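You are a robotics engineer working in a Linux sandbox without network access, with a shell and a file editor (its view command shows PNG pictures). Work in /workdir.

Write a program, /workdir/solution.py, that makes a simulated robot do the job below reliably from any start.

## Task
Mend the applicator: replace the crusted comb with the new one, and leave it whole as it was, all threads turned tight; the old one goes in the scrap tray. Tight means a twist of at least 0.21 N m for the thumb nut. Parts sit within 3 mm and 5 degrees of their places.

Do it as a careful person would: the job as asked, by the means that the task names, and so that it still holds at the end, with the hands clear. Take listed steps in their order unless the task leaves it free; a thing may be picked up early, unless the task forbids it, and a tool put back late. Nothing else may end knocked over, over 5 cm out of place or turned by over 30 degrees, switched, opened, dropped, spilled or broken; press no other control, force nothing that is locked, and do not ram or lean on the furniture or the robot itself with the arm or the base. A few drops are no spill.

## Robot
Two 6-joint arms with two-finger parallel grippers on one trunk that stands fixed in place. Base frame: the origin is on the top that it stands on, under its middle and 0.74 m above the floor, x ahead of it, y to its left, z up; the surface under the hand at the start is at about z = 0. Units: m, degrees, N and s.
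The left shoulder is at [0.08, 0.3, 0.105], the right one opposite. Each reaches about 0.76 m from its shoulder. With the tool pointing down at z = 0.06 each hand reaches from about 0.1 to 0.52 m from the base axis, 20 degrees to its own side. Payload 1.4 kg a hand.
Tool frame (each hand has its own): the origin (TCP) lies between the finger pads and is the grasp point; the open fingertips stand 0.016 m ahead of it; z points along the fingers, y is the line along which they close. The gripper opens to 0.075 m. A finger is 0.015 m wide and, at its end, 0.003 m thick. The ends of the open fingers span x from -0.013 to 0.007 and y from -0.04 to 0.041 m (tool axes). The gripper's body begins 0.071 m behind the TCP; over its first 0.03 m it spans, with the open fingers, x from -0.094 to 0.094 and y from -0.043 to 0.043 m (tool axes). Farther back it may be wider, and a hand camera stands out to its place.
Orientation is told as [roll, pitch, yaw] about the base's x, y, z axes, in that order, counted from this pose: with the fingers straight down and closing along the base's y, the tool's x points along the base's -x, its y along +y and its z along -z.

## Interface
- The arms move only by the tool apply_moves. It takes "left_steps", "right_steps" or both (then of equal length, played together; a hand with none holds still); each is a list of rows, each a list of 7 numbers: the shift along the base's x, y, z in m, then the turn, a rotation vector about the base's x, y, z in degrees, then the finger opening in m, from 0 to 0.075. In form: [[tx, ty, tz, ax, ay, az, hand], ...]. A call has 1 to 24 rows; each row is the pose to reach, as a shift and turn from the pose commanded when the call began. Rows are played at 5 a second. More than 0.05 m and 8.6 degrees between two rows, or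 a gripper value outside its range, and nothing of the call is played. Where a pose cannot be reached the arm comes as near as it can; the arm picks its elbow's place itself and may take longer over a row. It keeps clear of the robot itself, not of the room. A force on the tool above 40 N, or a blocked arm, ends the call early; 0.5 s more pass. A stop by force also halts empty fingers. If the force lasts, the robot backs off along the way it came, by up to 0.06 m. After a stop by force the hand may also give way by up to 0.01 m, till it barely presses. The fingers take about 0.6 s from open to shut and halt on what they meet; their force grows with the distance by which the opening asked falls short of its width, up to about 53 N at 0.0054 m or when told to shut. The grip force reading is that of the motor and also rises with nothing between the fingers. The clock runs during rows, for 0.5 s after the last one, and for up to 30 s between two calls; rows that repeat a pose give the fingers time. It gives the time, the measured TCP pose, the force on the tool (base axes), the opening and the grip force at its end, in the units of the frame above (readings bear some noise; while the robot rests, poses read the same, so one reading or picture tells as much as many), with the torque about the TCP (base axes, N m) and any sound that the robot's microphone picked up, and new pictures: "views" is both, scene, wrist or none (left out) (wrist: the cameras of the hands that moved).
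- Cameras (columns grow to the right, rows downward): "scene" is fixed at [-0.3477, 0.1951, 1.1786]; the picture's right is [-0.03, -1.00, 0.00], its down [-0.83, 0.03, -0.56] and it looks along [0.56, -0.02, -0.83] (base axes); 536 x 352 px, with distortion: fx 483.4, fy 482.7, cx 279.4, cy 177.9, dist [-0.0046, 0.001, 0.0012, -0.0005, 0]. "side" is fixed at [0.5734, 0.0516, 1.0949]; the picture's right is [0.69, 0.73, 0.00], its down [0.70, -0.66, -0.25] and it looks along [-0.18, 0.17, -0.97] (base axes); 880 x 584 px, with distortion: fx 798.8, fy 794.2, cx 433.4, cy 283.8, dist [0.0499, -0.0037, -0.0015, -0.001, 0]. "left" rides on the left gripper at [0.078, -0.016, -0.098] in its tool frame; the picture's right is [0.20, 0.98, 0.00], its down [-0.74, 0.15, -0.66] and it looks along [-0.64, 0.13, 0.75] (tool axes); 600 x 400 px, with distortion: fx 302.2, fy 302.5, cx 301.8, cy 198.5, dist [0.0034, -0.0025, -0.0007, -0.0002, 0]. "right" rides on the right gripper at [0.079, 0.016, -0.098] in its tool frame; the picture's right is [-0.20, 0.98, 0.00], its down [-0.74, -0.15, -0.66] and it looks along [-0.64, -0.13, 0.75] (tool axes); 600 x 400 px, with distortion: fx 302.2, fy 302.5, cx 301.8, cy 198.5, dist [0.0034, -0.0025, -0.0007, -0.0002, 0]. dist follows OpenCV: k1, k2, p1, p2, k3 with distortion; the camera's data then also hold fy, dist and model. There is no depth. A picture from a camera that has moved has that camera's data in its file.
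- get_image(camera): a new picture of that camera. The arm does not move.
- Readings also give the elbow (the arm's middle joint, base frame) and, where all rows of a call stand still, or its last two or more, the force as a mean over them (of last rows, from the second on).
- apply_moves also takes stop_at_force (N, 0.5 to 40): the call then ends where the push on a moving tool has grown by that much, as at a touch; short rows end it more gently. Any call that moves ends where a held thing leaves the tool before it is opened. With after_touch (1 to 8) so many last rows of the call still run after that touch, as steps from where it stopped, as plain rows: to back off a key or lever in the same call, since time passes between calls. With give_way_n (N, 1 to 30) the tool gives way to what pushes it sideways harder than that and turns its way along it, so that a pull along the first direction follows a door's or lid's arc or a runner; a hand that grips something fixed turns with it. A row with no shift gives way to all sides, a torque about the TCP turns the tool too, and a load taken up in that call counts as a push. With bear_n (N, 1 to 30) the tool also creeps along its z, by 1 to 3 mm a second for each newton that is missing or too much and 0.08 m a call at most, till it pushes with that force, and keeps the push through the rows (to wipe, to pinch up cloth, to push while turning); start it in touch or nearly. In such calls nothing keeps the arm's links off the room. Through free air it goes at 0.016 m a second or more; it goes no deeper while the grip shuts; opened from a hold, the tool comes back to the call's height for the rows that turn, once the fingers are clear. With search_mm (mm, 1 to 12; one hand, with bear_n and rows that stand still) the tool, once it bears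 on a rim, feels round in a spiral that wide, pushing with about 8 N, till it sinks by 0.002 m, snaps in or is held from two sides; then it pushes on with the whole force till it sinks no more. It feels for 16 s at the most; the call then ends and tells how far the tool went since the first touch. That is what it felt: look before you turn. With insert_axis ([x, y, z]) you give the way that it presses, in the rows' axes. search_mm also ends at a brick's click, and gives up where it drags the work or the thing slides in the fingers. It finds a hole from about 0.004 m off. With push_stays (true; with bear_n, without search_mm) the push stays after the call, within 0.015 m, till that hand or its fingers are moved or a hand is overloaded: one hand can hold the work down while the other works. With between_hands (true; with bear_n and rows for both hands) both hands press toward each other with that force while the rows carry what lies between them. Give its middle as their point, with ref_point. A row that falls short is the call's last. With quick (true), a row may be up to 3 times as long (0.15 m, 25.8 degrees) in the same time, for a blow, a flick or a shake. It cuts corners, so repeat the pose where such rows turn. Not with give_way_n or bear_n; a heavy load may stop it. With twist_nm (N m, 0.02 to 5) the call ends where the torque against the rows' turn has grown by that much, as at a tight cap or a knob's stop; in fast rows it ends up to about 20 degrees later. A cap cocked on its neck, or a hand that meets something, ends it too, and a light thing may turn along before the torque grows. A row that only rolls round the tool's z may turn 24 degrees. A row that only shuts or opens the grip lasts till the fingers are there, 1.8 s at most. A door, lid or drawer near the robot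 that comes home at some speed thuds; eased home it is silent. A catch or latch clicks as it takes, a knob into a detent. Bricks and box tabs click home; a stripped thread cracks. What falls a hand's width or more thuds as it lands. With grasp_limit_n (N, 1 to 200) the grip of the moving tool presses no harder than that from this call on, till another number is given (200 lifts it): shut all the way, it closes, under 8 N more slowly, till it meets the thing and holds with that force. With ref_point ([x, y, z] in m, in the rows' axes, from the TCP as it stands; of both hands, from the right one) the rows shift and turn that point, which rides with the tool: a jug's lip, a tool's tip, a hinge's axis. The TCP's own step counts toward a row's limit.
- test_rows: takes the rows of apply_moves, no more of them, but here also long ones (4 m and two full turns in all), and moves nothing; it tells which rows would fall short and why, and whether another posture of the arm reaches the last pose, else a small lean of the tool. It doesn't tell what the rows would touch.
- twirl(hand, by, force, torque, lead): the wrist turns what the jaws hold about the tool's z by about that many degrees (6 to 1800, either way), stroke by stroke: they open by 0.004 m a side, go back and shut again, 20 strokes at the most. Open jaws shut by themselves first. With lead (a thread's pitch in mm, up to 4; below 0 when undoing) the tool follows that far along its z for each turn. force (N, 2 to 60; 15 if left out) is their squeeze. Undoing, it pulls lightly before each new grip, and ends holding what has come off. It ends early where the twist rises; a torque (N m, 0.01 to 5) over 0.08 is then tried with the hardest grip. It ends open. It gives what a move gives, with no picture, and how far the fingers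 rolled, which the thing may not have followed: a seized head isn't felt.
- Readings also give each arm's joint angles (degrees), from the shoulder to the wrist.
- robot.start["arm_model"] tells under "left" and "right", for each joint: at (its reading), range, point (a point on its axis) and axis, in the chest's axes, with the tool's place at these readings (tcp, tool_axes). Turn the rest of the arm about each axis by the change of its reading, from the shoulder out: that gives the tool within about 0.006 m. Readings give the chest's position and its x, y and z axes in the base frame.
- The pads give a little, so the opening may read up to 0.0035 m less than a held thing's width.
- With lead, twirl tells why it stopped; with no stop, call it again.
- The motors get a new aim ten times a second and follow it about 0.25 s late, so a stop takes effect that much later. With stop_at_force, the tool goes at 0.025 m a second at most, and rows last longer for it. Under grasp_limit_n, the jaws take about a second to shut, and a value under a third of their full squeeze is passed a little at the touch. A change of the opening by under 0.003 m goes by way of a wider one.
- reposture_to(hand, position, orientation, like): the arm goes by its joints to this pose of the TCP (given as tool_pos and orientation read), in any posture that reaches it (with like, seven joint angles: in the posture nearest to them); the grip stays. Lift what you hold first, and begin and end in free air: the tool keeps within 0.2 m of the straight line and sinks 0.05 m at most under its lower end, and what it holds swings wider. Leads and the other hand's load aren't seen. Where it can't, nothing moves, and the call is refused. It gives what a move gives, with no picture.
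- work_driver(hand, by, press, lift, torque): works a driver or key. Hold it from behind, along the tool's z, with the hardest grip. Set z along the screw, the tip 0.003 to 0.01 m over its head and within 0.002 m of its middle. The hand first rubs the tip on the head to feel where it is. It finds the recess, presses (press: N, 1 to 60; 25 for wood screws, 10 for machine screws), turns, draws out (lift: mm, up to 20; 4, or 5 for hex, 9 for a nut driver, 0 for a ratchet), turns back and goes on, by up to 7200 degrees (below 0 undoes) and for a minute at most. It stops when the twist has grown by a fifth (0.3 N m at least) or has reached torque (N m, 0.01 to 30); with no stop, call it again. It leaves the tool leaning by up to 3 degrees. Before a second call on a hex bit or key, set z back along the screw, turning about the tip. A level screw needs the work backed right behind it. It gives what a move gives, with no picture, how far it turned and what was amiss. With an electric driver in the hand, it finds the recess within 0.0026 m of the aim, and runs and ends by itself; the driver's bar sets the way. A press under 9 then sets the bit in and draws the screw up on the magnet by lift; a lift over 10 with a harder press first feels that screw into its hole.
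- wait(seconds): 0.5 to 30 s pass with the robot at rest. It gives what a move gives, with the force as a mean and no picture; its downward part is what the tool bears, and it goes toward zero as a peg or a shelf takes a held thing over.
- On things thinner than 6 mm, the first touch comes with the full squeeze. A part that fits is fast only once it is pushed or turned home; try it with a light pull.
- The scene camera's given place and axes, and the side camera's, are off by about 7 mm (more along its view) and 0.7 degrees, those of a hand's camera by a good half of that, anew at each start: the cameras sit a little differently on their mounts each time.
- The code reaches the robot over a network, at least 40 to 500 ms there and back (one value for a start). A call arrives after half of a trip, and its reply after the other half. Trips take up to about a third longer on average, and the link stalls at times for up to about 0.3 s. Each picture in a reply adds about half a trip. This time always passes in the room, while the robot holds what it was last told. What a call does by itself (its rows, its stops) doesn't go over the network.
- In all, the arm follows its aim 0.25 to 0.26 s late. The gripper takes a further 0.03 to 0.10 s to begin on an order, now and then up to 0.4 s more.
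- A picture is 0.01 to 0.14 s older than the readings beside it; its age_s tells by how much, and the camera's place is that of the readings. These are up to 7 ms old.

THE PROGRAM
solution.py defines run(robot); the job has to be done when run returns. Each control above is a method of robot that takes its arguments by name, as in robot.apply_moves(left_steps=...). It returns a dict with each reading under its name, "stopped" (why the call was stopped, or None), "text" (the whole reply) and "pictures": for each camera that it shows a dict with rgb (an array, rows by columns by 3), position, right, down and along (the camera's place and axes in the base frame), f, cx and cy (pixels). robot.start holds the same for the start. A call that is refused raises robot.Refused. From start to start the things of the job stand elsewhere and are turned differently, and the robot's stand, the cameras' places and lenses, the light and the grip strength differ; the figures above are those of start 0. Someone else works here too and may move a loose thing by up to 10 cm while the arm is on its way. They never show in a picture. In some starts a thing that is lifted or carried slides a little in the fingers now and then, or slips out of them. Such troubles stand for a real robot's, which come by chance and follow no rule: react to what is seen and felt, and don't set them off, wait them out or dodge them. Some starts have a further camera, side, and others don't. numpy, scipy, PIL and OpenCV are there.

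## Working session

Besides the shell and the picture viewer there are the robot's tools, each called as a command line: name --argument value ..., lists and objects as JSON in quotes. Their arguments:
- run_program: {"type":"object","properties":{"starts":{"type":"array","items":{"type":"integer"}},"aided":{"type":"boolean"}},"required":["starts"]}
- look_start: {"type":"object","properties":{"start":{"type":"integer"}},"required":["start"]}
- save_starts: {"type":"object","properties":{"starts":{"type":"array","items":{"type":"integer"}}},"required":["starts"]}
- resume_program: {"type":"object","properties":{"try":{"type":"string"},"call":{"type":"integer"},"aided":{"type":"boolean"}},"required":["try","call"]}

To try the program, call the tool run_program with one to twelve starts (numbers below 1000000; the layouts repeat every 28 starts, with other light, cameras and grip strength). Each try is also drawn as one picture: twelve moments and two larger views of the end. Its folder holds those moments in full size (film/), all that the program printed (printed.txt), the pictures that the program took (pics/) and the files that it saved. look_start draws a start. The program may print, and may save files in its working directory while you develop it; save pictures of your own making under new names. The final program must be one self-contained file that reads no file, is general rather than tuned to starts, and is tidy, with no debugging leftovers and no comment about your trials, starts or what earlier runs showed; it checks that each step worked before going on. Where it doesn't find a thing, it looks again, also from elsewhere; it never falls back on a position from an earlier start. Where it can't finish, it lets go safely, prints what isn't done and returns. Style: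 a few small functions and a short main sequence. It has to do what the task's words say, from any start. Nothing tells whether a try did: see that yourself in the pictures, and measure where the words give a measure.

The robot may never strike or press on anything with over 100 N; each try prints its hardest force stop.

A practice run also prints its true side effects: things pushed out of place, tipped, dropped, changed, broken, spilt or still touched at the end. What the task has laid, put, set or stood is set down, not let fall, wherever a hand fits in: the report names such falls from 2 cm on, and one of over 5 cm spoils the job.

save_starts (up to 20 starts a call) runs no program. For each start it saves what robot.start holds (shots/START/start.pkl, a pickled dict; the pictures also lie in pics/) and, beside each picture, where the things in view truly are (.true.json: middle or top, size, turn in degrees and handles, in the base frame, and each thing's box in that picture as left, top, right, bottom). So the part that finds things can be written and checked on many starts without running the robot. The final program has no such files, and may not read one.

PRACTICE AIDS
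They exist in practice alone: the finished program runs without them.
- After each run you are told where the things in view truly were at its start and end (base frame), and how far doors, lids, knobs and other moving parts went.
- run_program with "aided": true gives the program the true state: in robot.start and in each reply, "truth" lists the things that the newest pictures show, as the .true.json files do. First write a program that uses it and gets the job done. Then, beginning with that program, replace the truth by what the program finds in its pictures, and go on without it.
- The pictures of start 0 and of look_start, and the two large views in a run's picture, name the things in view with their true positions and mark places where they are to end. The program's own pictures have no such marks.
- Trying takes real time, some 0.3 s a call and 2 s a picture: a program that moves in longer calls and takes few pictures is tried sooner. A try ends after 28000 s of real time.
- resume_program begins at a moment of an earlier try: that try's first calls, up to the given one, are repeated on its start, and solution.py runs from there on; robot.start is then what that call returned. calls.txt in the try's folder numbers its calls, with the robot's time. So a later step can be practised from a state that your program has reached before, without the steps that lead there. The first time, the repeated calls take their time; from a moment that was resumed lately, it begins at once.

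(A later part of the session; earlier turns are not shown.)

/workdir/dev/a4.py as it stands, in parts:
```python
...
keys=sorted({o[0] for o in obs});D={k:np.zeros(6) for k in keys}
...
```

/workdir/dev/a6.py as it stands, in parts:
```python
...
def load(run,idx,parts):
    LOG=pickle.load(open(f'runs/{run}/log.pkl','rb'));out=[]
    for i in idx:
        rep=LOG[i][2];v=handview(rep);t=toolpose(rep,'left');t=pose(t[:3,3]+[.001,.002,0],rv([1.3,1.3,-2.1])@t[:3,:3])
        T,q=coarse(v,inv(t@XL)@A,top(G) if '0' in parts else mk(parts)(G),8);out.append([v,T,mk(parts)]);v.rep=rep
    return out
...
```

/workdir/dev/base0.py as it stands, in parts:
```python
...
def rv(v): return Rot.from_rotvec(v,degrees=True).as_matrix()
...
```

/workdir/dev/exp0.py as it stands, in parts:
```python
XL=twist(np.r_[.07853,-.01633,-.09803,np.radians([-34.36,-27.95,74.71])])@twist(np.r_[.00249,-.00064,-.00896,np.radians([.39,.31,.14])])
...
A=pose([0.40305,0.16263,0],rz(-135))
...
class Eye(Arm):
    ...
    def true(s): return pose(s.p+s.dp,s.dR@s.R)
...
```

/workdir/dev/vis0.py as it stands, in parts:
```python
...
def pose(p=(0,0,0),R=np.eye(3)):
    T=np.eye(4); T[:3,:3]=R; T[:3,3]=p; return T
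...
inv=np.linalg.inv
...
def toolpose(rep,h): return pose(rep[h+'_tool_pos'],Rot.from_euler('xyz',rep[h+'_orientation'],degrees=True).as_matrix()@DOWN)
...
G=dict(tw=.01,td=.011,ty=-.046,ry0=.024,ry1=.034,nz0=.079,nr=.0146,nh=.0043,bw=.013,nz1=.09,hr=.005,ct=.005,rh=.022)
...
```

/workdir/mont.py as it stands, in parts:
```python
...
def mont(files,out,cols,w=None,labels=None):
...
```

```bash
cd /workdir; cat dev/a4.py; cat dev/a6.py; cat mont.py; python3 -c "
import pickle
s=pickle.load(open('shots/0/start.pkl','rb'))
print(s.keys()); print(s['arm_model']); print({k:v for k,v in s['pictures']['left'].items() if k!='rgb'})
"; ls shots/0 shots/0/pics; cat shots/0/pics/*side*.true.json | head -c 5000
```

```text
import sys;sys.path.insert(0,'dev');sys.path.insert(0,'.')
from vis0 import *
from mont import mont
import scipy.sparse as sp
np.set_printoptions(suppress=True,linewidth=160)
obs=[];Xs={'left':[],'right':[]}
class Lite(View):
    def __init__(s,p):
        super().__init__(p)
for s in range(40):
    d=pickle.load(open(f'shots/{s}/start.pkl','rb'))
    for h in Xs:
        p=d['pictures'][h];Xs[h].append(untwist(inv(toolpose(d,h))@campose(p)));obs.append(((s,h),p,.075))
for s in(0,1,7,19):
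    for tag,h,rep in pickle.load(open(f'runs/004_start{s}/log.pkl','rb')):
        if tag=='pic' and rep[h+'_opening']>.04: obs.append(((s,h),rep['pictures'][h],round(rep[h+'_opening']/.005)*.005))
X0={h:twist(np.mean(Xs[h],0)) for h in Xs}
for h in X0: print(h,show(X0[h]))
ref=View(obs[0][1])
px=np.array([(100,371,.065),(56.5,293.5,.058),(74,267.5,.07),(184.5,183.5,.115),(211.5,149.5,.133),(217,150.5,.133),(216.7,165,.133),(179,348,.11),
 (355,328,.12),(365,195,.145),(372,177,.143),(377,177.5,.143),(400,216,.125),(468,296,.08),(490,341,.068)])
V=app(X0['left'],np.c_[(px[:,:2]-ref.K[:2,2])/302.3*px[:,2:],px[:,2]]);side=np.r_[[-1]*8,[1]*7];V[:,1]-=side*.0375
segs=[(0,1,10),(1,2,8),(2,3,24),(3,4,12),(4,5,2),(5,6,4),(6,7,30),(8,9,26),(9,10,5),(10,11,2),(11,12,12),(12,13,20),(13,14,8)]
def pts(V,h,o):
    W=V.copy();W[:,1]+=side*o/2
    if h=='right':W[:,1]*=-1
    return np.vstack([line(W[a],W[b],n) for a,b,n in segs])
keys=sorted({o[0] for o in obs});D={k:np.zeros(6) for k in keys}
def T(k,d=None): return inv(X0[k[1]]@twist(D[k] if d is None else d))
def init():
  g=np.arange(-10,10.1,1.)/1000;S=np.stack(np.meshgrid(g,g,g*1.3),-1).reshape(-1,3)
  for k,p,o in obs[:80]:
    v=View(p);E=pts(V,k[1],o);T0=T(k,np.zeros(6));uv,n=normals(v,T0,E);P=app(T0,E[:,:3])
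    v.gx=cv2.GaussianBlur(v.gx,(0,0),2);v.gy=cv2.GaussianBlur(v.gy,(0,0),2)
    e=v.edge(v.px(P[:,None]-S[None]),n);D[k]=np.r_[S[(e/(e+6)).mean(0).argmax()],0,0,0]
def step(reach,use):
    global V
    N=len(keys);rows=[];rhs=[]
    for k,p,o in obs:
        if o<use: continue
        v=View(p);E=pts(V,k[1],o);uv,n=normals(v,T(k),E);d,w=match(v,uv,n,reach);J=np.zeros((len(E),6*N+V.size));i=keys.index(k)
        for a in range(6):J[:,6*i+a]=((v.px(app(T(k,D[k]+np.eye(6)[a]*1e-6),E[:,:3]))-uv)*n).sum(1)/1e-6
        for a in range(V.size):J[:,6*N+a]=((v.px(app(T(k),pts(V+np.eye(V.size)[a].reshape(-1,3)*1e-6,k[1],o)[:,:3]))-uv)*n).sum(1)/1e-6
        rows.append(sp.csr_matrix(J));rhs.append(np.c_[d,w])
    J=sp.vstack(rows);d,w=np.vstack(rhs).T;x=np.zeros(J.shape[1])
    pr=np.r_[np.tile(1/np.array([.003,.003,.004,.005,.005,.005])**2,N),np.full(V.size,1/.01**2)];cur=np.r_[np.concatenate([D[k] for k in keys]),np.zeros(V.size)]
    for _ in range(4):
        ww=w/(1+((d-J@x)/(reach/4))**2);x=np.linalg.solve((J.T@sp.diags(ww)@J).toarray()+np.diag(pr),J.T@(ww*d)-pr*cur)
    for i,k in enumerate(keys):D[k]=D[k]+x[6*i:6*i+6]
    V=V+x[6*N:].reshape(-1,3);r=d-J@x
    print(reach,'med res',np.median(abs(r)).round(3),'inl',(abs(r)<1).mean().round(3))
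init()
for r,u in((6,.07),(4,.07),(4,.055)):step(r,u)
init()
for r,u in((5,.055),(4,.04),(3,.04),(2,.04),(2,.04),(2,.04)):step(r,u)
print((V*1000).round(2))
for h in Xs:
    M=np.array([show(twist(D[k])) for k in keys if k[1]==h]);print(h,M.mean(0).round(2),M.std(0).round(2),abs(M).max(0))
print(show(twist(D[0,'left'])))
pickle.dump((V,D,X0),open('tmp/fingers.pkl','wb'))
import sys;sys.path.insert(0,'dev');sys.path.insert(0,'.')
exec(open('dev/vis0.py').read()+open('dev/base0.py').read()+open('dev/exp0.py').read())
from mont import mont
G.update(bx=.109,by0=-.021,by1=.037,bz=.055,px=.135,py0=-.03,py1=.046,pz=.006,sr=.0036,sz=.0835,ox=.123,oy0=-.018,oy1=.034,oz=.01,orr=.0048,bh=.005,barz=.072,fy=.064,fz=.03,fr=.01)
def body(g,eye):
    B=[((-g['bx'],g['by0'],g['pz']),(g['bx'],g['by1'],g['bz'])),((-g['px'],g['py0'],0),(g['px'],g['py1'],g['pz']))]
    L=boxe(*B[0],40,14,8)+boxe(*B[1],40,16,0);C=[]
    for x in(-.07,.07):
        C.append((x,0,g['sr'],g['bz'],g['sz']));L+=cyle(*C[-1],eye,12,8)
    for x in(-1,1):
        for y in(g['oy0'],g['oy1']):L.append(ring(x*g['ox'],y,g['oz'],g['orr'],8))
    F=np.vstack(cyle(0,g['fz'],g['fr'],.052,g['fy'],eye[[0,2,1]],24,6)[1:])[:,[0,2,1,3,5,4]];L.append(F);B.append(((-.009,.038,g['fz']-.009),(.009,g['fy'],g['fz']+.009)))
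    return L,B,C
def mk(parts):
  def maker(g):
    def m(eye):
        L,B,C=body(g,eye)
        if 'c' in parts:
            l,b=comb(g,.055,eye);L+=l;B+=b
        if 'b' in parts:
            lo,hi=(-.105,-g['bw'],.06),(.105,g['bw'],g['barz']);B.append((lo,hi));L+=boxe(lo,hi,40,6,3)+[ring(x,0,g['barz'],g['bh'],14) for x in(-.07,.07)]
        for x,k in((-.07,'0'),(.07,'1')):
            if k in parts:C.append((x,0,g['nr'],g['nz0'],g['nz1']));L+=cyle(*C[-1],eye,30,3)+[ring(x,0,g['nz1'],g['nh'],12)]
        return np.vstack(L),B,C
    return m
  return maker
def load(run,idx,parts):
    LOG=pickle.load(open(f'runs/{run}/log.pkl','rb'));out=[]
    for i in idx:
        rep=LOG[i][2];v=handview(rep);t=toolpose(rep,'left');t=pose(t[:3,3]+[.001,.002,0],rv([1.3,1.3,-2.1])@t[:3,:3])
        T,q=coarse(v,inv(t@XL)@A,top(G) if '0' in parts else mk(parts)(G),8);out.append([v,T,mk(parts)]);v.rep=rep
    return out
if __name__=='__main__':
    items=load('009_start0',[39,41,43,45,47,49,51],'')+load('003_start0',[6,10,14,18,22,26,30,34,38,42,46,50,54],'cb01')+load('005_start0',[9,13,15],'cb01')
    keys='bx by0 by1 px py0 py1 pz sr sz ox oy0 oy1 oz orr fy fz fr rh ry0 ry1 nz0 nz1 nr nh barz bw ct'.split()
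    g=bundle(items,G,keys,5);g=bundle(items,g,keys,5)
    for v,T,_ in items:
        tool=toolpose(v.rep,'left');true=A@inv(T)@inv(XL);print(v.rep['left_joint angles'][-1],((true-tool)[:3,3]*1000).round(1),show(true@inv(tool))[3:],end=' | ')
    mont([draw(items[i][0],items[i][1],items[i][2](g)) for i in (0,1,3,20)],'tmp/m1.png',2,900)
import sys,cv2,numpy as np
def mont(files,out,cols,w=None,labels=None):
    ims=[cv2.imread(f) if isinstance(f,str) else f for f in files]
    if w is None: w=ims[0].shape[1]
    h=int(ims[0].shape[0]*w/ims[0].shape[1])
    ims=[cv2.resize(i,(w,h),interpolation=cv2.INTER_AREA if i.shape[1]>w else cv2.INTER_CUBIC) for i in ims]
    for k,i in enumerate(ims):
        l=labels[k] if labels else (files[k][-28:] if isinstance(files[k],str) else str(k))
        cv2.putText(i,l,(3,14),0,0.45,(0,255,255),1)
    while len(ims)%cols: ims.append(np.zeros_like(ims[0]))
    cv2.imwrite(out,np.vstack([np.hstack(ims[i:i+cols]) for i in range(0,len(ims),cols)]))
if __name__=='__main__':
    mont(sys.argv[4:],sys.argv[1],int(sys.argv[2]),int(sys.argv[3]))
dict_keys(['stopped', 'text', 't', 'left_tool_pos', 'left_orientation', 'left_force', 'left_moment', 'left_opening', 'left_finger_force', 'left_joint angles', 'left_elbow', 'right_tool_pos', 'right_orientation', 'right_force', 'right_moment', 'right_opening', 'right_finger_force', 'right_joint angles', 'right_elbow', 'chest position', 'chest axes', 'pictures', 'arm_model'])
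{'left': {'at': [0.38, 25.79, 0.0, 73.59, 81.51, 89.67, 0.46], 'range': [[-148.0, 173.0], [-88.0, 118.0], [0.0, 0.0], [2.0, 175.0], [-88.0, 88.0], [2.0, 178.0], [-118.0, 118.0]], 'point': [[0.06, 0.3, -0.0409], [0.08, 0.2998, 0.0], [0.08, 0.2998, 0.0], [0.1948, 0.2991, 0.2377], [0.4463, 0.2974, 0.257], [0.4847, 0.2971, 0.1824], [0.4446, 0.2972, 0.1477]], 'axis': [[0.0, 0.0, -1.0], [0.0067, 1.0, 0.0], [0.0, 0.0, 0.0], [0.0067, 1.0, 0.0], [0.0067, 1.0, 0.0], [0.9999, -0.0067, -0.0156], [0.0156, 0.0056, 0.9999]], 'slides': [False, False, False, False, False, False, False], 'tcp': [0.3986, 0.2964, 0.0174], 'tool_axes': [[-0.9999, -0.0012, 0.0156], [-0.0013, 1.0, -0.0056], [-0.0156, -0.0056, -0.9999]]}, 'right': {'at': [0.13, 26.69, 0.0, 71.78, 83.43, 89.54, -0.16], 'range': [[-148.0, 173.0], [-88.0, 118.0], [0.0, 0.0], [2.0, 175.0], [-88.0, 88.0], [2.0, 178.0], [-118.0, 118.0]], 'point': [[0.06, -0.3, -0.0409], [0.08, -0.2999, 0.0], [0.08, -0.2999, 0.0], [0.1986, -0.2997, 0.2359], [0.4498, -0.2991, 0.2591], [0.4868, -0.299, 0.1838], [0.4461, -0.2988, 0.1499]], 'axis': [[0.0, 0.0, 1.0], [-0.0023, 1.0, 0.0], [0.0, 0.0, 0.0], [-0.0023, 1.0, 0.0], [-0.0023, 1.0, 0.0], [-0.9994, -0.0023, 0.0333], [-0.0334, 0.008, -0.9994]], 'slides': [False, False, False, False, False, False, False], 'tcp': [0.3978, -0.298, 0.0204], 'tool_axes': [[-0.9994, -0.005, 0.0333], [-0.0048, 1.0, 0.0082], [-0.0334, 0.008, -0.9994]]}}
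{'position': array([0.3214, 0.281 , 0.2216]), 'right': array([-0.2047,  0.9788, -0.0033]), 'down': array([0.7489, 0.1587, 0.6434]), 'along': array([ 0.6303,  0.1292, -0.7655]), 'f': 302.2, 'cx': 301.8, 'cy': 198.5, 'fy': 302.5, 'dist': array([ 0.0034, -0.0025, -0.0007, -0.0002,  0.    ]), 'model': 'radial', 'age_s': 0.103}
shots/0:
pics
start.pkl

shots/0/pics:
000_left.json
000_left.png
000_left.true.json
000_right.json
000_right.png
000_right.true.json
000_scene.json
000_scene.png
000_scene.true.json
000_side.json
000_side.png
000_side.true.json
{"time_s": 0.0, "things": [{"name": "new comb", "centre": [0.201, -0.023, 0.011], "size": [0.21, 0.08, 0.022], "yaw": -119.0, "tilt": 0, "foot_top_z": [0.0, 0.022], "box": [131, 275, 293, 367]}, {"name": "clamp bar", "centre": [0.403, 0.163, 0.066], "size": [0.21, 0.026, 0.012], "yaw": -135.0, "tilt": 0, "foot_top_z": [0.06, 0.072], "box": [327, 314, 490, 340]}, {"name": "thumb nut", "centre": [0.453, 0.212, 0.081], "size": [0.03, 0.03, 0.018], "yaw": -135.0, "tilt": 0, "foot_top_z": [0.072, 0.09], "box": [451, 314, 475, 337]}, {"name": "thumb nut", "centre": [0.354, 0.113, 0.081], "size": [0.03, 0.03, 0.018], "yaw": -135.0, "tilt": 0, "foot_top_z": [0.072, 0.09], "box": [342, 310, 365, 334]}, {"name": "crusted comb", "centre": [0.399, 0.167, 0.066], "size": [0.21, 0.08, 0.022], "yaw": -135.0, "tilt": 0, "foot_top_z": [0.055, 0.077], "box": [325, 291, 489, 357]}, {"name": "comb scrap", "top": [0.619, 0.4, 0.004], "size": [0.264, 0.134], "yaw": -135.0}, {"name": "duct tape", "centre": [0.297, -0.438, 0.024], "size": [0.115, 0.115, 0.048], "yaw": -135.0, "tilt": 0, "foot_top_z": [0.0, 0.048], "box": [-36, 545, 40, 591]}, {"name": "applicator leaflet", "centre": [0.527, -0.087, 0.133], "size": [0.42, 0.193, 0.265], "yaw": -144.0,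 "tilt": 0, "foot_top_z": [0.0, 0.265], "box": [73, 428, 505, 589]}, {"name": "scrap tray", "centre": [0.619, 0.4, 0.015], "size": [0.27, 0.14, 0.03], "yaw": -135.0, "tilt": 0, "foot_top_z": [0.0, 0.03], "box": [545, 277, 753, 386]}]}
```

View /workdir/start0/pics/000_side.png

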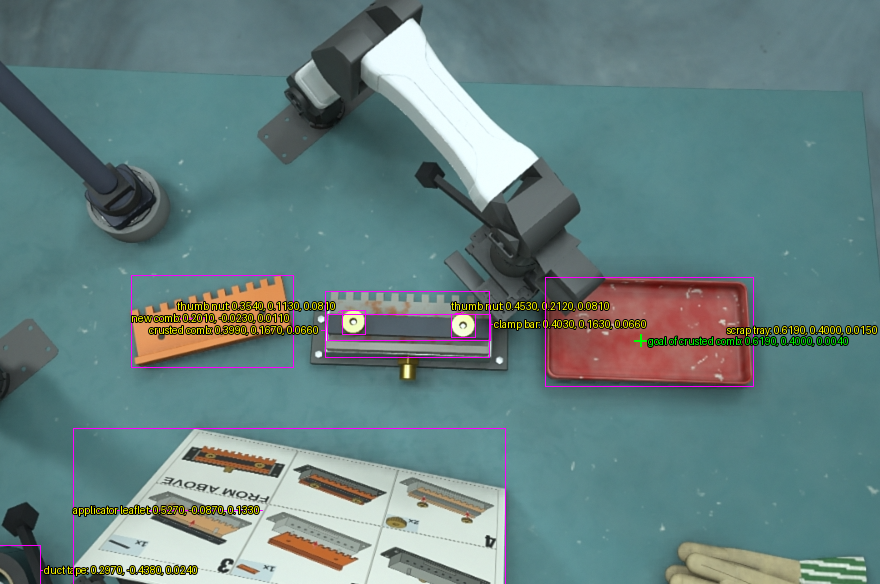

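View /workdir/start0/pics/000_left.png

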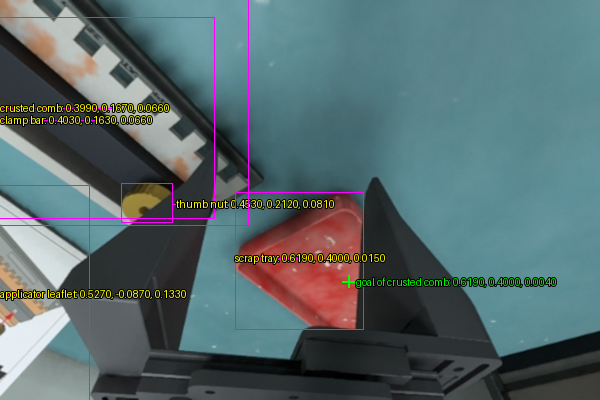

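```bash
cd /workdir; python3 mont.py tmp/m1.png 5 400 $(for i in $(seq 0 27); do echo shots/$i/pics/000_side.png; done); python3 mont.py tmp/m2.png 5 400 $(for i in $(seq 0 27); do echo shots/$i/pics/000_scene.png; done)
python3 - <<'E'
import json,glob,numpy as np
for s in range(28):
    th={}
    for k in (s,s+28):
      for f in glob.glob(f'shots/{k}/pics/*.true.json'):
        for t in json.load(open(f))['things']: th[t['name']]=t
    def f(n):
        t=th.get(n)
        if not t: return '-'
        c=t.get('centre'); return '%.3f %.3f %4.0f'%(c[0],c[1],t['yaw'])
    print(s,'|',f('clamp bar'),'| comb',f('new comb'),'| leaf',f('applicator leaflet'),'|',{n[:6]:th[n].get('centre',[0,0])[:2] for n in th if n not in('clamp bar','new comb','applicator leaflet','thumb nut','crusted comb','comb scrap','scrap tray')})
E
```

```text
0 | 0.403 0.163 -135 | comb 0.201 -0.023 -119 | leaf 0.527 -0.087 -144 | {'duct t': [0.297, -0.438]}
1 | 0.403 0.163 -135 | comb 0.215 0.008  156 | leaf 0.656 -0.034 -137 | {'duct t': [0.297, -0.438]}
2 | 0.320 0.200  -90 | comb 0.321 -0.213  116 | leaf 0.625 0.254  -90 | {'duct t': [0.67, -0.3]}
3 | 0.297 0.057 -135 | comb 0.188 -0.150  -37 | leaf 0.539 -0.172 -132 | {'duct t': [0.191, -0.544]}
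4 | 0.368 0.127 -135 | comb 0.226 0.170  -97 | leaf 0.484 -0.084 -144 | {'duct t': [0.262, -0.474]}
5 | 0.320 0.200  -90 | comb 0.240 -0.178 -149 | leaf 0.594 0.140  -98 | {'duct t': [0.67, -0.3]}
6 | 0.320 0.200  -90 | comb 0.186 -0.055  131 | leaf 0.602 0.140 -108 | {'duct t': [0.67, -0.3]}
7 | 0.320 0.200  -90 | comb 0.227 -0.117  150 | leaf 0.610 0.104  -83 | {'duct t': [0.67, -0.3]}
8 | 0.270 0.250  -90 | comb 0.231 0.019  -22 | leaf 0.564 0.244  -95 | {'duct t': [0.62, -0.25]}
9 | 0.270 0.250  -90 | comb 0.208 -0.030   23 | leaf 0.544 0.246  -99 | {'duct t': [0.62, -0.25]}
10 | 0.368 0.127 -135 | comb 0.172 0.170   70 | leaf 0.527 -0.132 -135 | {'duct t': [0.262, -0.474]}
11 | 0.270 0.150  -90 | comb 0.211 -0.128  156 | leaf 0.568 0.163  -89 | {'duct t': [0.62, -0.35], 'work g': [0.609, 0.598]}
12 | 0.270 0.150  -90 | comb 0.245 -0.115  157 | leaf 0.579 0.171  -91 | {'duct t': [0.62, -0.35], 'work g': [0.609, 0.598]}
13 | 0.320 0.200  -90 | comb 0.210 -0.151  110 | leaf 0.578 0.103 -107 | {'duct t': [0.67, -0.3]}
14 | 0.332 0.092 -135 | comb 0.103 -0.112   61 | leaf 0.544 -0.083 -141 | {'duct t': [0.226, -0.509]}
15 | 0.368 0.127 -135 | comb 0.279 0.329 -143 | leaf 0.519 -0.155 -138 | {'duct t': [0.262, -0.474]}
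16 | 0.320 0.200  -90 | comb 0.134 -0.115   93 | leaf 0.603 0.127  -88 | {'duct t': [0.67, -0.3]}
17 | 0.368 0.127 -135 | comb 0.131 -0.044 -128 | leaf 0.560 -0.017 -132 | {'duct t': [0.262, -0.474]}
18 | 0.368 0.127 -135 | comb 0.211 0.227   50 | leaf 0.493 -0.130 -126 | {'duct t': [0.262, -0.474]}
19 | 0.368 0.127 -135 | comb 0.215 -0.131   -6 | leaf 0.618 -0.073 -129 | {'duct t': [0.262, -0.474]}
20 | 0.270 0.250  -90 | comb 0.197 -0.042   59 | leaf 0.484 0.273  -88 | {'duct t': [0.62, -0.25]}
21 | 0.270 0.150  -90 | comb 0.363 -0.249   81 | leaf 0.556 0.101  -85 | {'duct t': [0.62, -0.35], 'work g': [0.609, 0.598]}
22 | 0.320 0.200  -90 | comb 0.216 -0.035   18 | leaf 0.604 0.134  -82 | {'duct t': [0.67, -0.3]}
23 | 0.368 0.127 -135 | comb 0.161 -0.055   22 | leaf 0.510 -0.128 -127 | {'duct t': [0.262, -0.474]}
24 | 0.297 0.127 -135 | comb 0.079 0.109  123 | leaf 0.448 -0.072 -116 | {'duct t': [0.191, -0.474]}
25 | 0.270 0.150  -90 | comb 0.325 -0.228  -68 | leaf 0.555 0.119 -102 | {'duct t': [0.62, -0.35], 'work g': [0.609, 0.598]}
26 | 0.270 0.150  -90 | comb 0.338 -0.260   86 | leaf 0.549 0.167  -85 | {'duct t': [0.62, -0.35], 'work g': [0.609, 0.598]}
27 | 0.297 0.127 -135 | comb 0.189 -0.076  144 | leaf 0.515 -0.120 -135 | {'duct t': [0.191, -0.474]}
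```

View /workdir/tmp/m1.png

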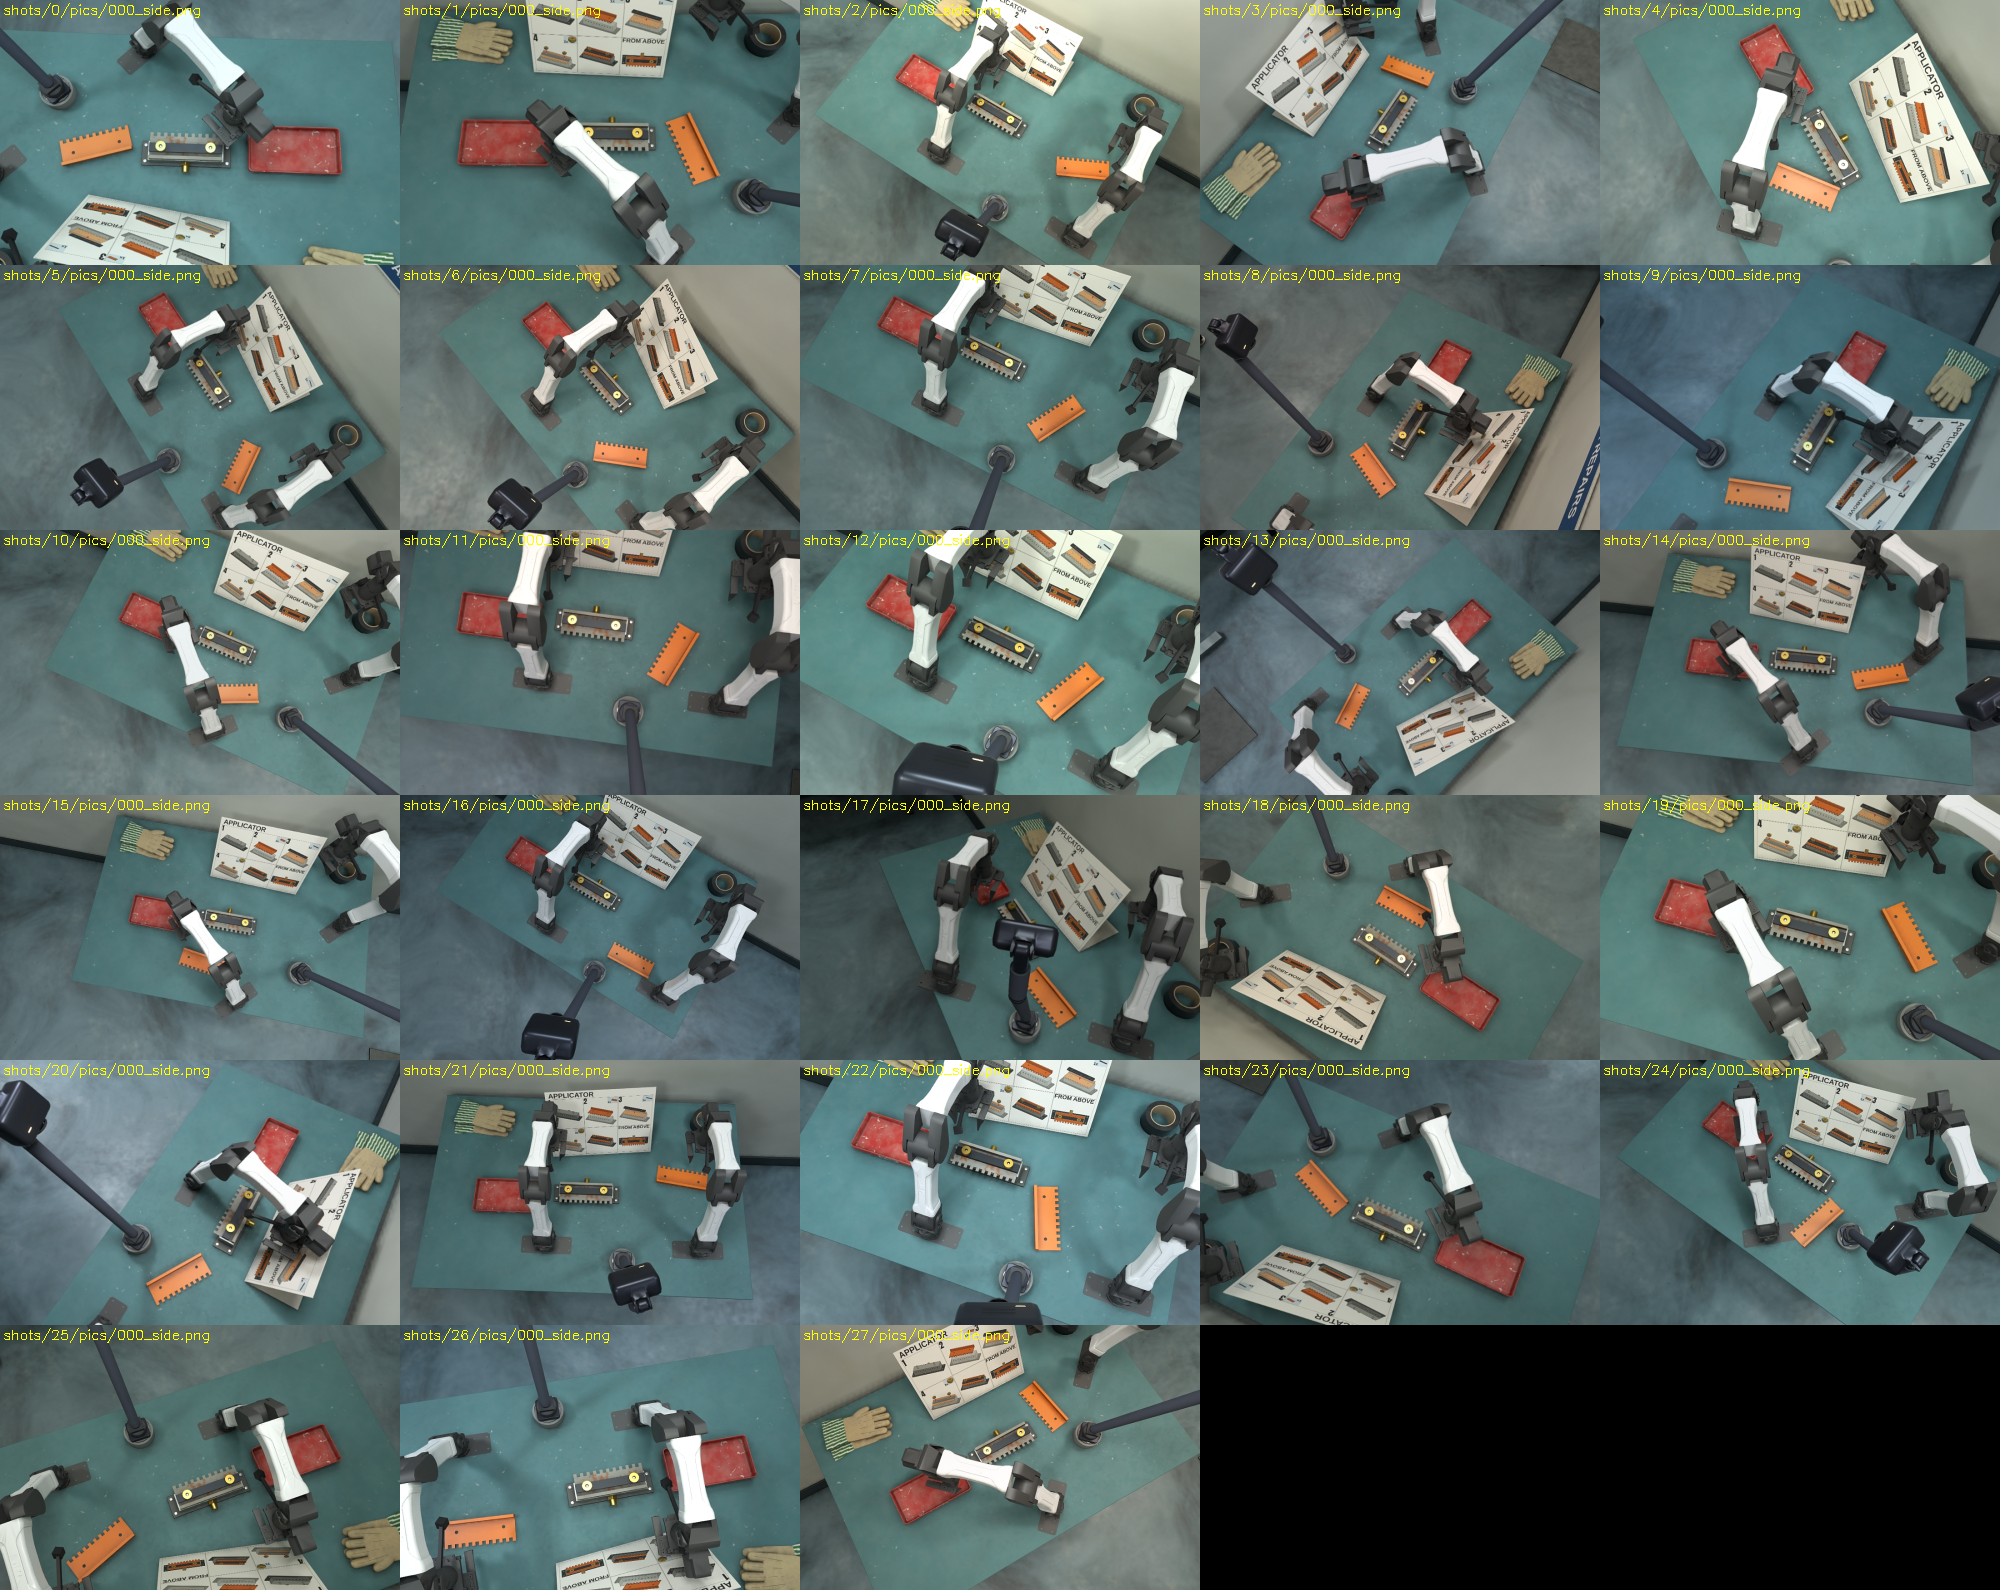

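View /workdir/tmp/m2.png

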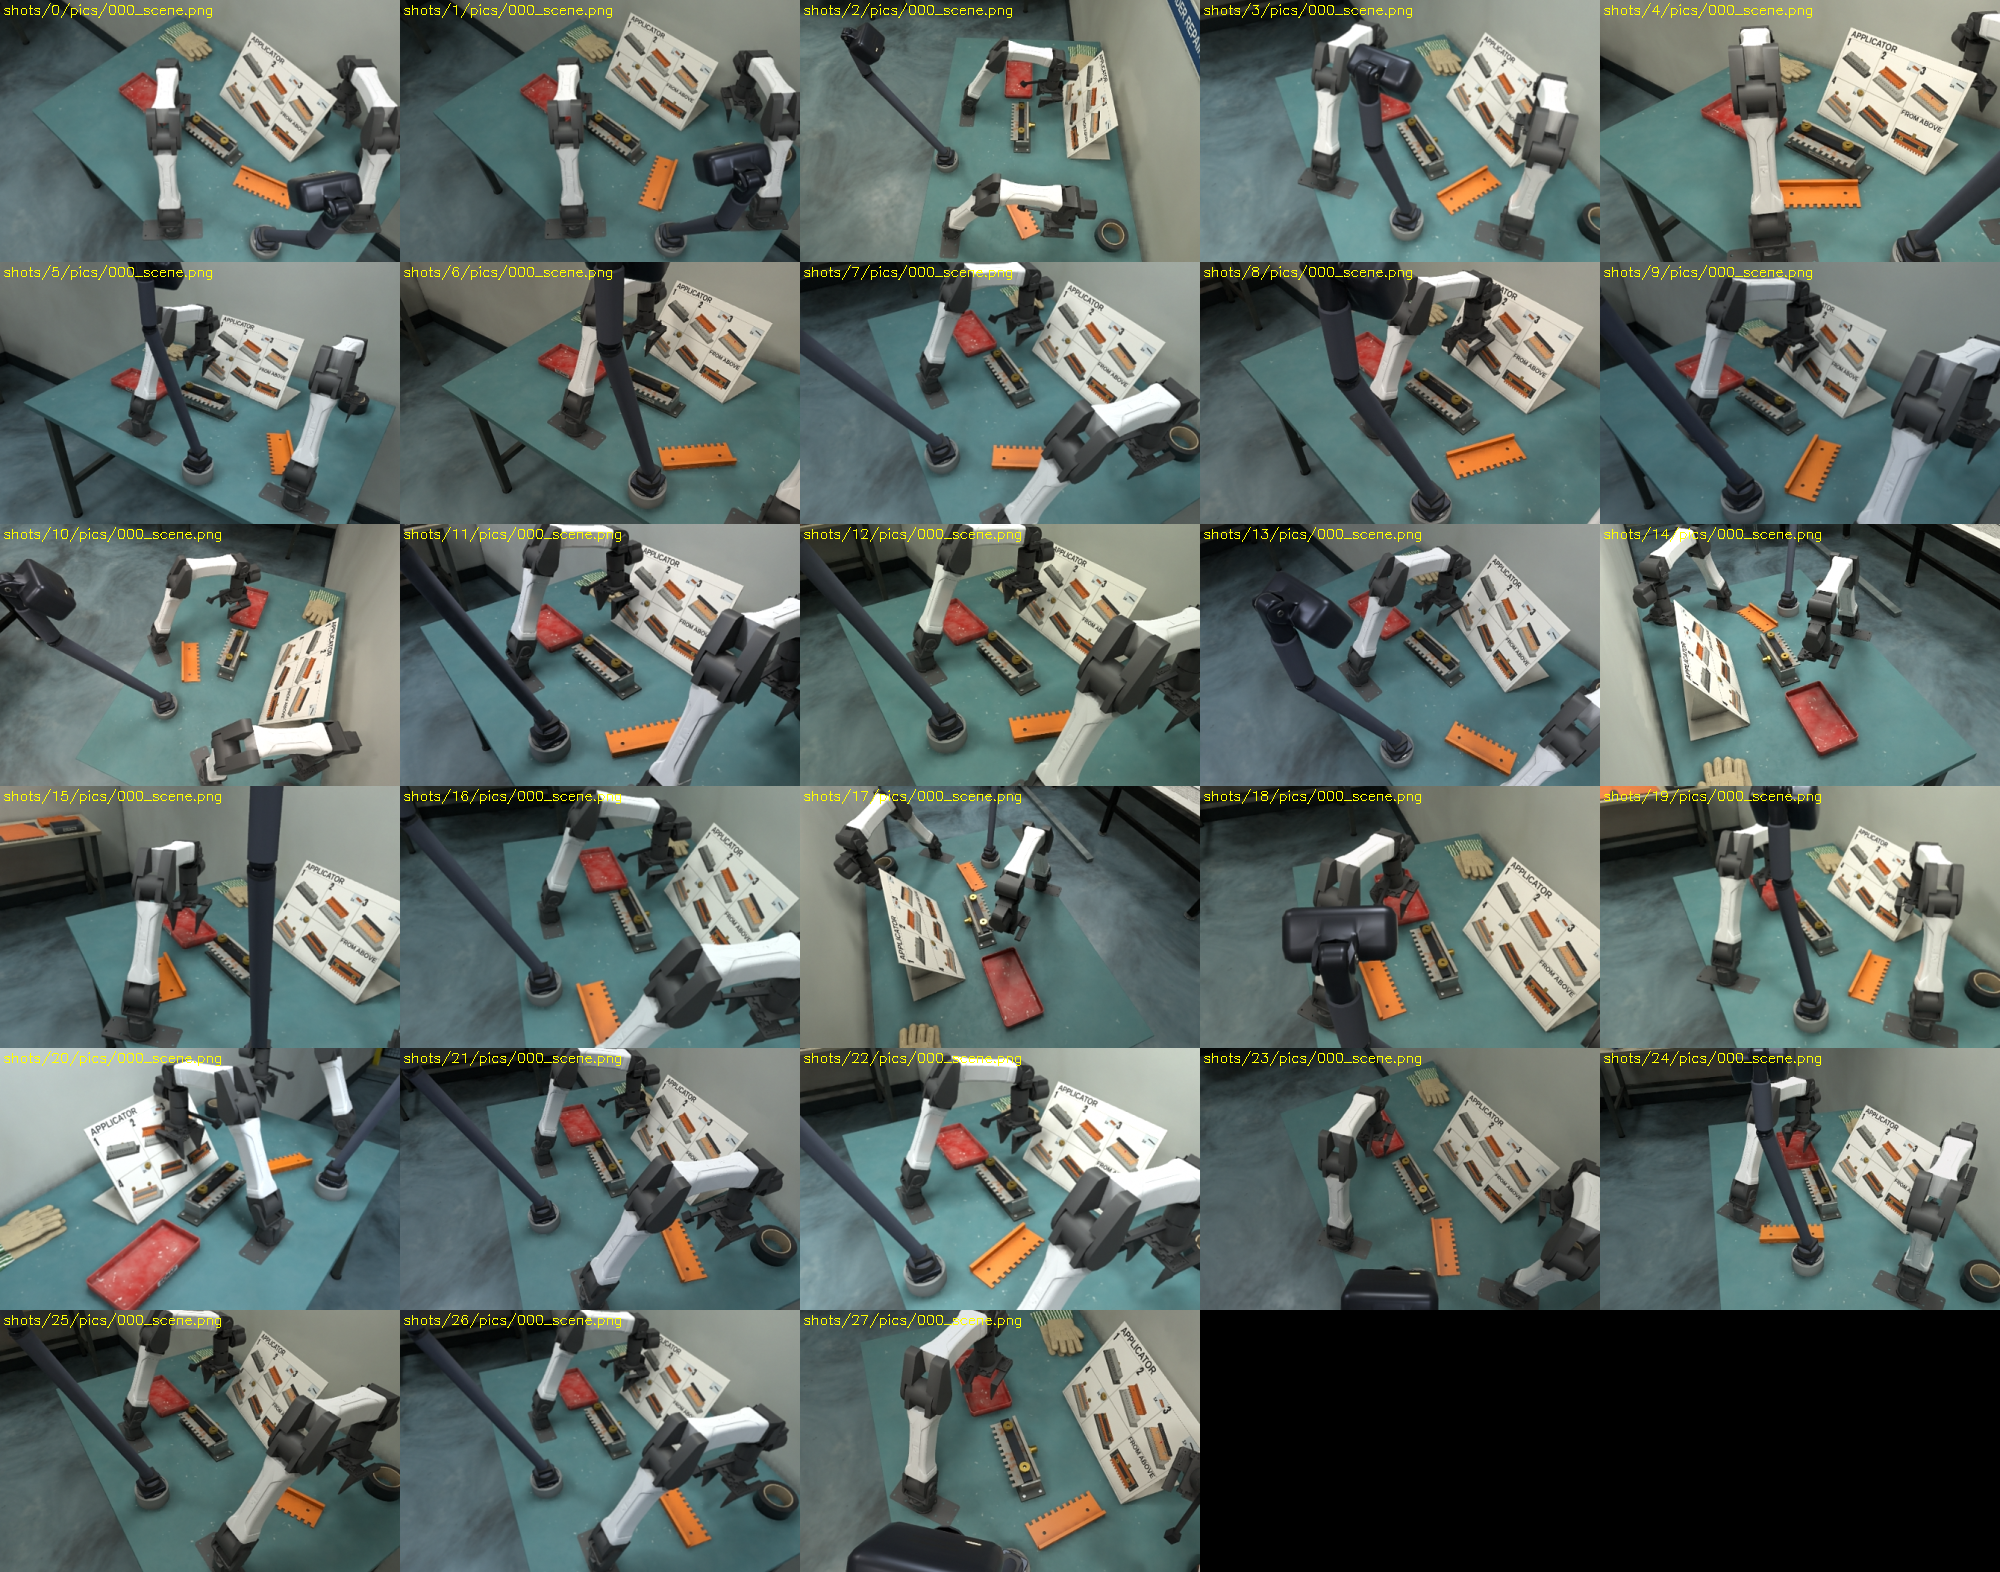

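```bash
cd /workdir; cat > dev/a8.py <<'E'
import sys;sys.path.insert(0,'dev');sys.path.insert(0,'.')
src=open('dev/a6.py').read().split("if __name__")[0];exec(src)
G.update(bx=.1093,by0=-.0217,by1=.0352,py1=.0443,pz=.0076,oy0=-.0175,oy1=.0315,oz=.0115)
items=load('003_start0',[6,10,14,18,22,26,30,34,38,42,46,50,54],'cb01')+load('005_start0',[9,13,15],'cb01')
st=pickle.load(open('shots/0/start.pkl','rb'));M=st['arm_model']['left']
def fk(q):
    T=pose(st['chest position'])
    for j in (0,1,3,4,5,6):
        R=rv(np.array(M['axis'][j])*(q[j]-M['at'][j]));p=np.array(M['point'][j]);T=T@pose(p-R@p,R)
    return T@pose(M['tcp'],np.array(M['tool_axes']).T)
def diff(a,b): return np.r_[(a-b)[:3,3]*1000,Rot.from_matrix(a[:3,:3]@b[:3,:3].T).as_rotvec(degrees=True)]
Y=[];J=[];Jt=[]
for v,T,_ in items:
    tool=toolpose(v.rep,'left');true=A@inv(T)@inv(XL);q=np.array(v.rep['left_joint angles'])
    Y.append(diff(true,tool));J.append(np.stack([diff(fk(q+np.eye(7)[j]*.01),fk(q))/.01 for j in (0,1,3,4,5,6)],1))
    Jt.append(np.kron(np.eye(2),tool[:3,:3]))
    print(q,Y[-1].round(1))
Y=np.array(Y);J=np.array(J);Jt=np.array(Jt);I=np.tile(np.eye(6),(len(Y),1,1));W=np.array([1,1,1,2,2,2.])
for name,B in(('const',I),('joint',J),('const+tool',np.concatenate([I,Jt],2)),('joint+const',np.concatenate([J,I],2)),('joint+tool',np.concatenate([J,Jt],2)),('all',np.concatenate([J,I,Jt],2))):
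    a=(B*W[:,None]).reshape(-1,B.shape[2]);x=np.linalg.solve(a.T@a+np.eye(a.shape[1])*.05,a.T@(Y*W).ravel());print(name,(Y-B@x).std(0).round(2),x.round(2))
E
python3 dev/a8.py; python3 - <<'E'
import pickle
for s in range(28):
    d=pickle.load(open(f'/workdir/shots/{s}/start.pkl','rb'));print(s,d['left_tool_pos'],d['right_tool_pos'],end=' | ')
E
```

```text
[ 10.6  33.7   0.   58.   87.7  90.  -18. ] [ 0.   2.2  1.5  0.7  1.4 -1.8]
[ 24.2  32.7   0.   59.6  87.9  89.9 -20.9] [ 1.2  2.   0.6  0.9  1.1 -2.3]
[ 33.8  27.1   0.   67.2  85.5  90.  -11.2] [ 1.7  4.1  0.3  1.2  1.1 -2.2]
[28.8 25.8  0.  69.4 84.7 89.9 29. ] [ 0.2  2.5  0.4  1.3  1.6 -2.4]
[ 38.1  22.6   0.   74.   83.1  89.8 -52. ] [ 2.4  2.7  0.5  2.   1.2 -2.2]
[ 39.9  15.    0.   84.   80.7  90.  -95.5] [ 3.   2.8 -0.8  1.7  0.9 -2.1]
[  28.4   18.8    0.    79.7   81.9   90.1 -106.6] [ 1.7  1.6 -0.1  1.3  1.1 -2. ]
[  18.8   27.8    0.    66.3   85.8   90.  -101.2] [ 1.4 -0.2  0.5  1.   1.2 -2.2]
[ 17.9  34.4   0.   57.2  87.4  89.9 -58. ] [ 1.  -0.1  0.7  0.9  1.4 -2.5]
[ 16.   37.2   0.   53.4  87.5  89.9 -33.1] [ 0.4  0.6  1.2  0.8  1.2 -2.3]
[15.8 27.1  0.  67.6 85.3 89.9 60.8] [-1.3  1.9  0.3  0.6  1.3 -2. ]
[25.6 19.7  0.  78.1 82.1 90.  70.6] [-2.   2.   0.2  0.9  1.1 -2.3]
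[ 33.9  26.6   0.   72.3  80.7  90.  -11.2] [ 2.3  4.3  0.4  1.1  0.9 -2. ]
[ 25.6  12.2   0.   98.2  71.6  88.5 117.5] [-1.7  0.7 -0.3  0.8  1.1 -2.2]
[ 24.5  14.    0.   95.7  70.2  88.3 104.7] [-0.5  2.3 -0.6  1.   1.  -2. ]
[ 23.6  11.8   0.   98.6  70.4  88.  117.7] [-1.   0.7 -1.   0.7  0.9 -2.1]
const [1.49 1.28 0.64 0.37 0.19 0.18] [ 0.54  1.87  0.24  1.05  1.15 -2.16]
joint [0.53 1.37 0.91 0.26 0.17 0.18] [ 0.03  1.28 -1.78  1.9   0.51 -2.13]
const+tool [0.7  1.23 0.65 0.31 0.16 0.18] [ 0.39  1.4   0.1   1.04  1.08 -1.57  0.44  1.38 -0.13  0.11  0.19  0.59]
joint+const [0.44 0.73 0.4  0.24 0.16 0.18] [ 0.03 -0.25 -0.03  1.74  0.11 -1.96  6.65 -1.76 -1.83  0.33 -0.09 -0.17]
joint+tool [0.57 1.27 0.83 0.21 0.16 0.18] [ 0.03  1.18 -0.4   0.6   0.54 -1.18  0.35  0.45 -5.4   0.13  0.16  0.95]
all [0.43 0.73 0.37 0.2  0.14 0.18] [ 0.08 -0.33  0.13  1.5   0.15 -1.05  6.5  -1.45 -0.88  0.37  0.01 -0.51  0.24  0.64  0.73  0.1   0.14  0.52]
0 [0.3985, 0.2966, 0.1223] [0.3979, -0.298, 0.1254] | 1 [0.3979, 0.296, 0.1124] [0.3979, -0.2965, 0.1189] | 2 [0.3991, 0.2954, 0.108] [0.399, -0.2963, 0.1175] | 3 [0.3969, 0.2969, 0.1201] [0.3048, -0.297, 0.1265] | 4 [0.3951, 0.2962, 0.1154] [0.3976, -0.3006, 0.1186] | 5 [0.398, 0.2966, 0.112] [0.3982, -0.2964, 0.1192] | 6 [0.3988, 0.2962, 0.1248] [0.3968, -0.2972, 0.1265] | 7 [0.398, 0.2962, 0.1119] [0.3987, -0.2972, 0.1188] | 8 [0.3971, 0.2968, 0.1099] [0.3979, -0.2966, 0.1165] | 9 [0.3984, 0.2958, 0.1131] [0.3976, -0.2963, 0.12] | 10 [0.3978, 0.2966, 0.1259] [0.293, -0.3769, 0.1259] | 11 [0.3937, 0.2961, 0.1131] [0.3986, -0.2967, 0.119] | 12 [0.3984, 0.2963, 0.1218] [0.3945, -0.2964, 0.1233] | 13 [0.3982, 0.2963, 0.1085] [0.4005, -0.2962, 0.1165] | 14 [0.3977, 0.2962, 0.133] [0.3969, -0.2983, 0.1383] | 15 [0.3986, 0.2967, 0.1176] [0.2911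, -0.3761, 0.1278] | 16 [0.3968, 0.2962, 0.1076] [0.3987, -0.296, 0.1331] | 17 [0.397, 0.2961, 0.1122] [0.3994, -0.2968, 0.119] | 18 [0.3977, 0.2961, 0.127] [0.2935, -0.3764, 0.1275] | 19 [0.397, 0.2964, 0.1129] [0.3887, -0.2202, 0.12] | 20 [0.3886, 0.2203, 0.124] [0.3978, -0.2965, 0.1196] | 21 [0.3924, 0.2968, 0.1134] [0.3983, -0.2966, 0.1186] | 22 [0.3976, 0.2964, 0.1121] [0.3979, -0.2963, 0.1188] | 23 [0.3979, 0.2962, 0.1278] [0.2943, -0.3734, 0.1267] | 24 [0.3988, 0.2957, 0.1117] [0.3099, -0.2965, 0.1813] | 25 [0.3965, 0.2966, 0.1082] [0.4006, -0.2966, 0.1162] | 26 [0.3989, 0.2962, 0.1082] [0.3987, -0.2965, 0.1178] | 27 [0.3985, 0.2963, 0.1238] [0.3073, -0.297, 0.18] | 
```

```bash
cd /workdir; python3 - <<'E'
import pickle,sys
sys.path.insert(0,'.')
from mont import mont
L=pickle.load(open('runs/009_start0/log.pkl','rb'))
idx=[i for i,(t,h,r) in enumerate(L) if t=='pic' and h=='left']
print(idx)
mont([L[i][2]['pictures']['left']['rgb'][...,::-1].copy() for i in idx],'tmp/m1.png',4,500,[str(i) for i in idx])
E
```

```text
[1, 5, 8, 11, 13, 19, 21, 23, 29, 35, 37, 39, 41, 43, 45, 47, 49, 51, 53, 55, 61, 64, 67]
```

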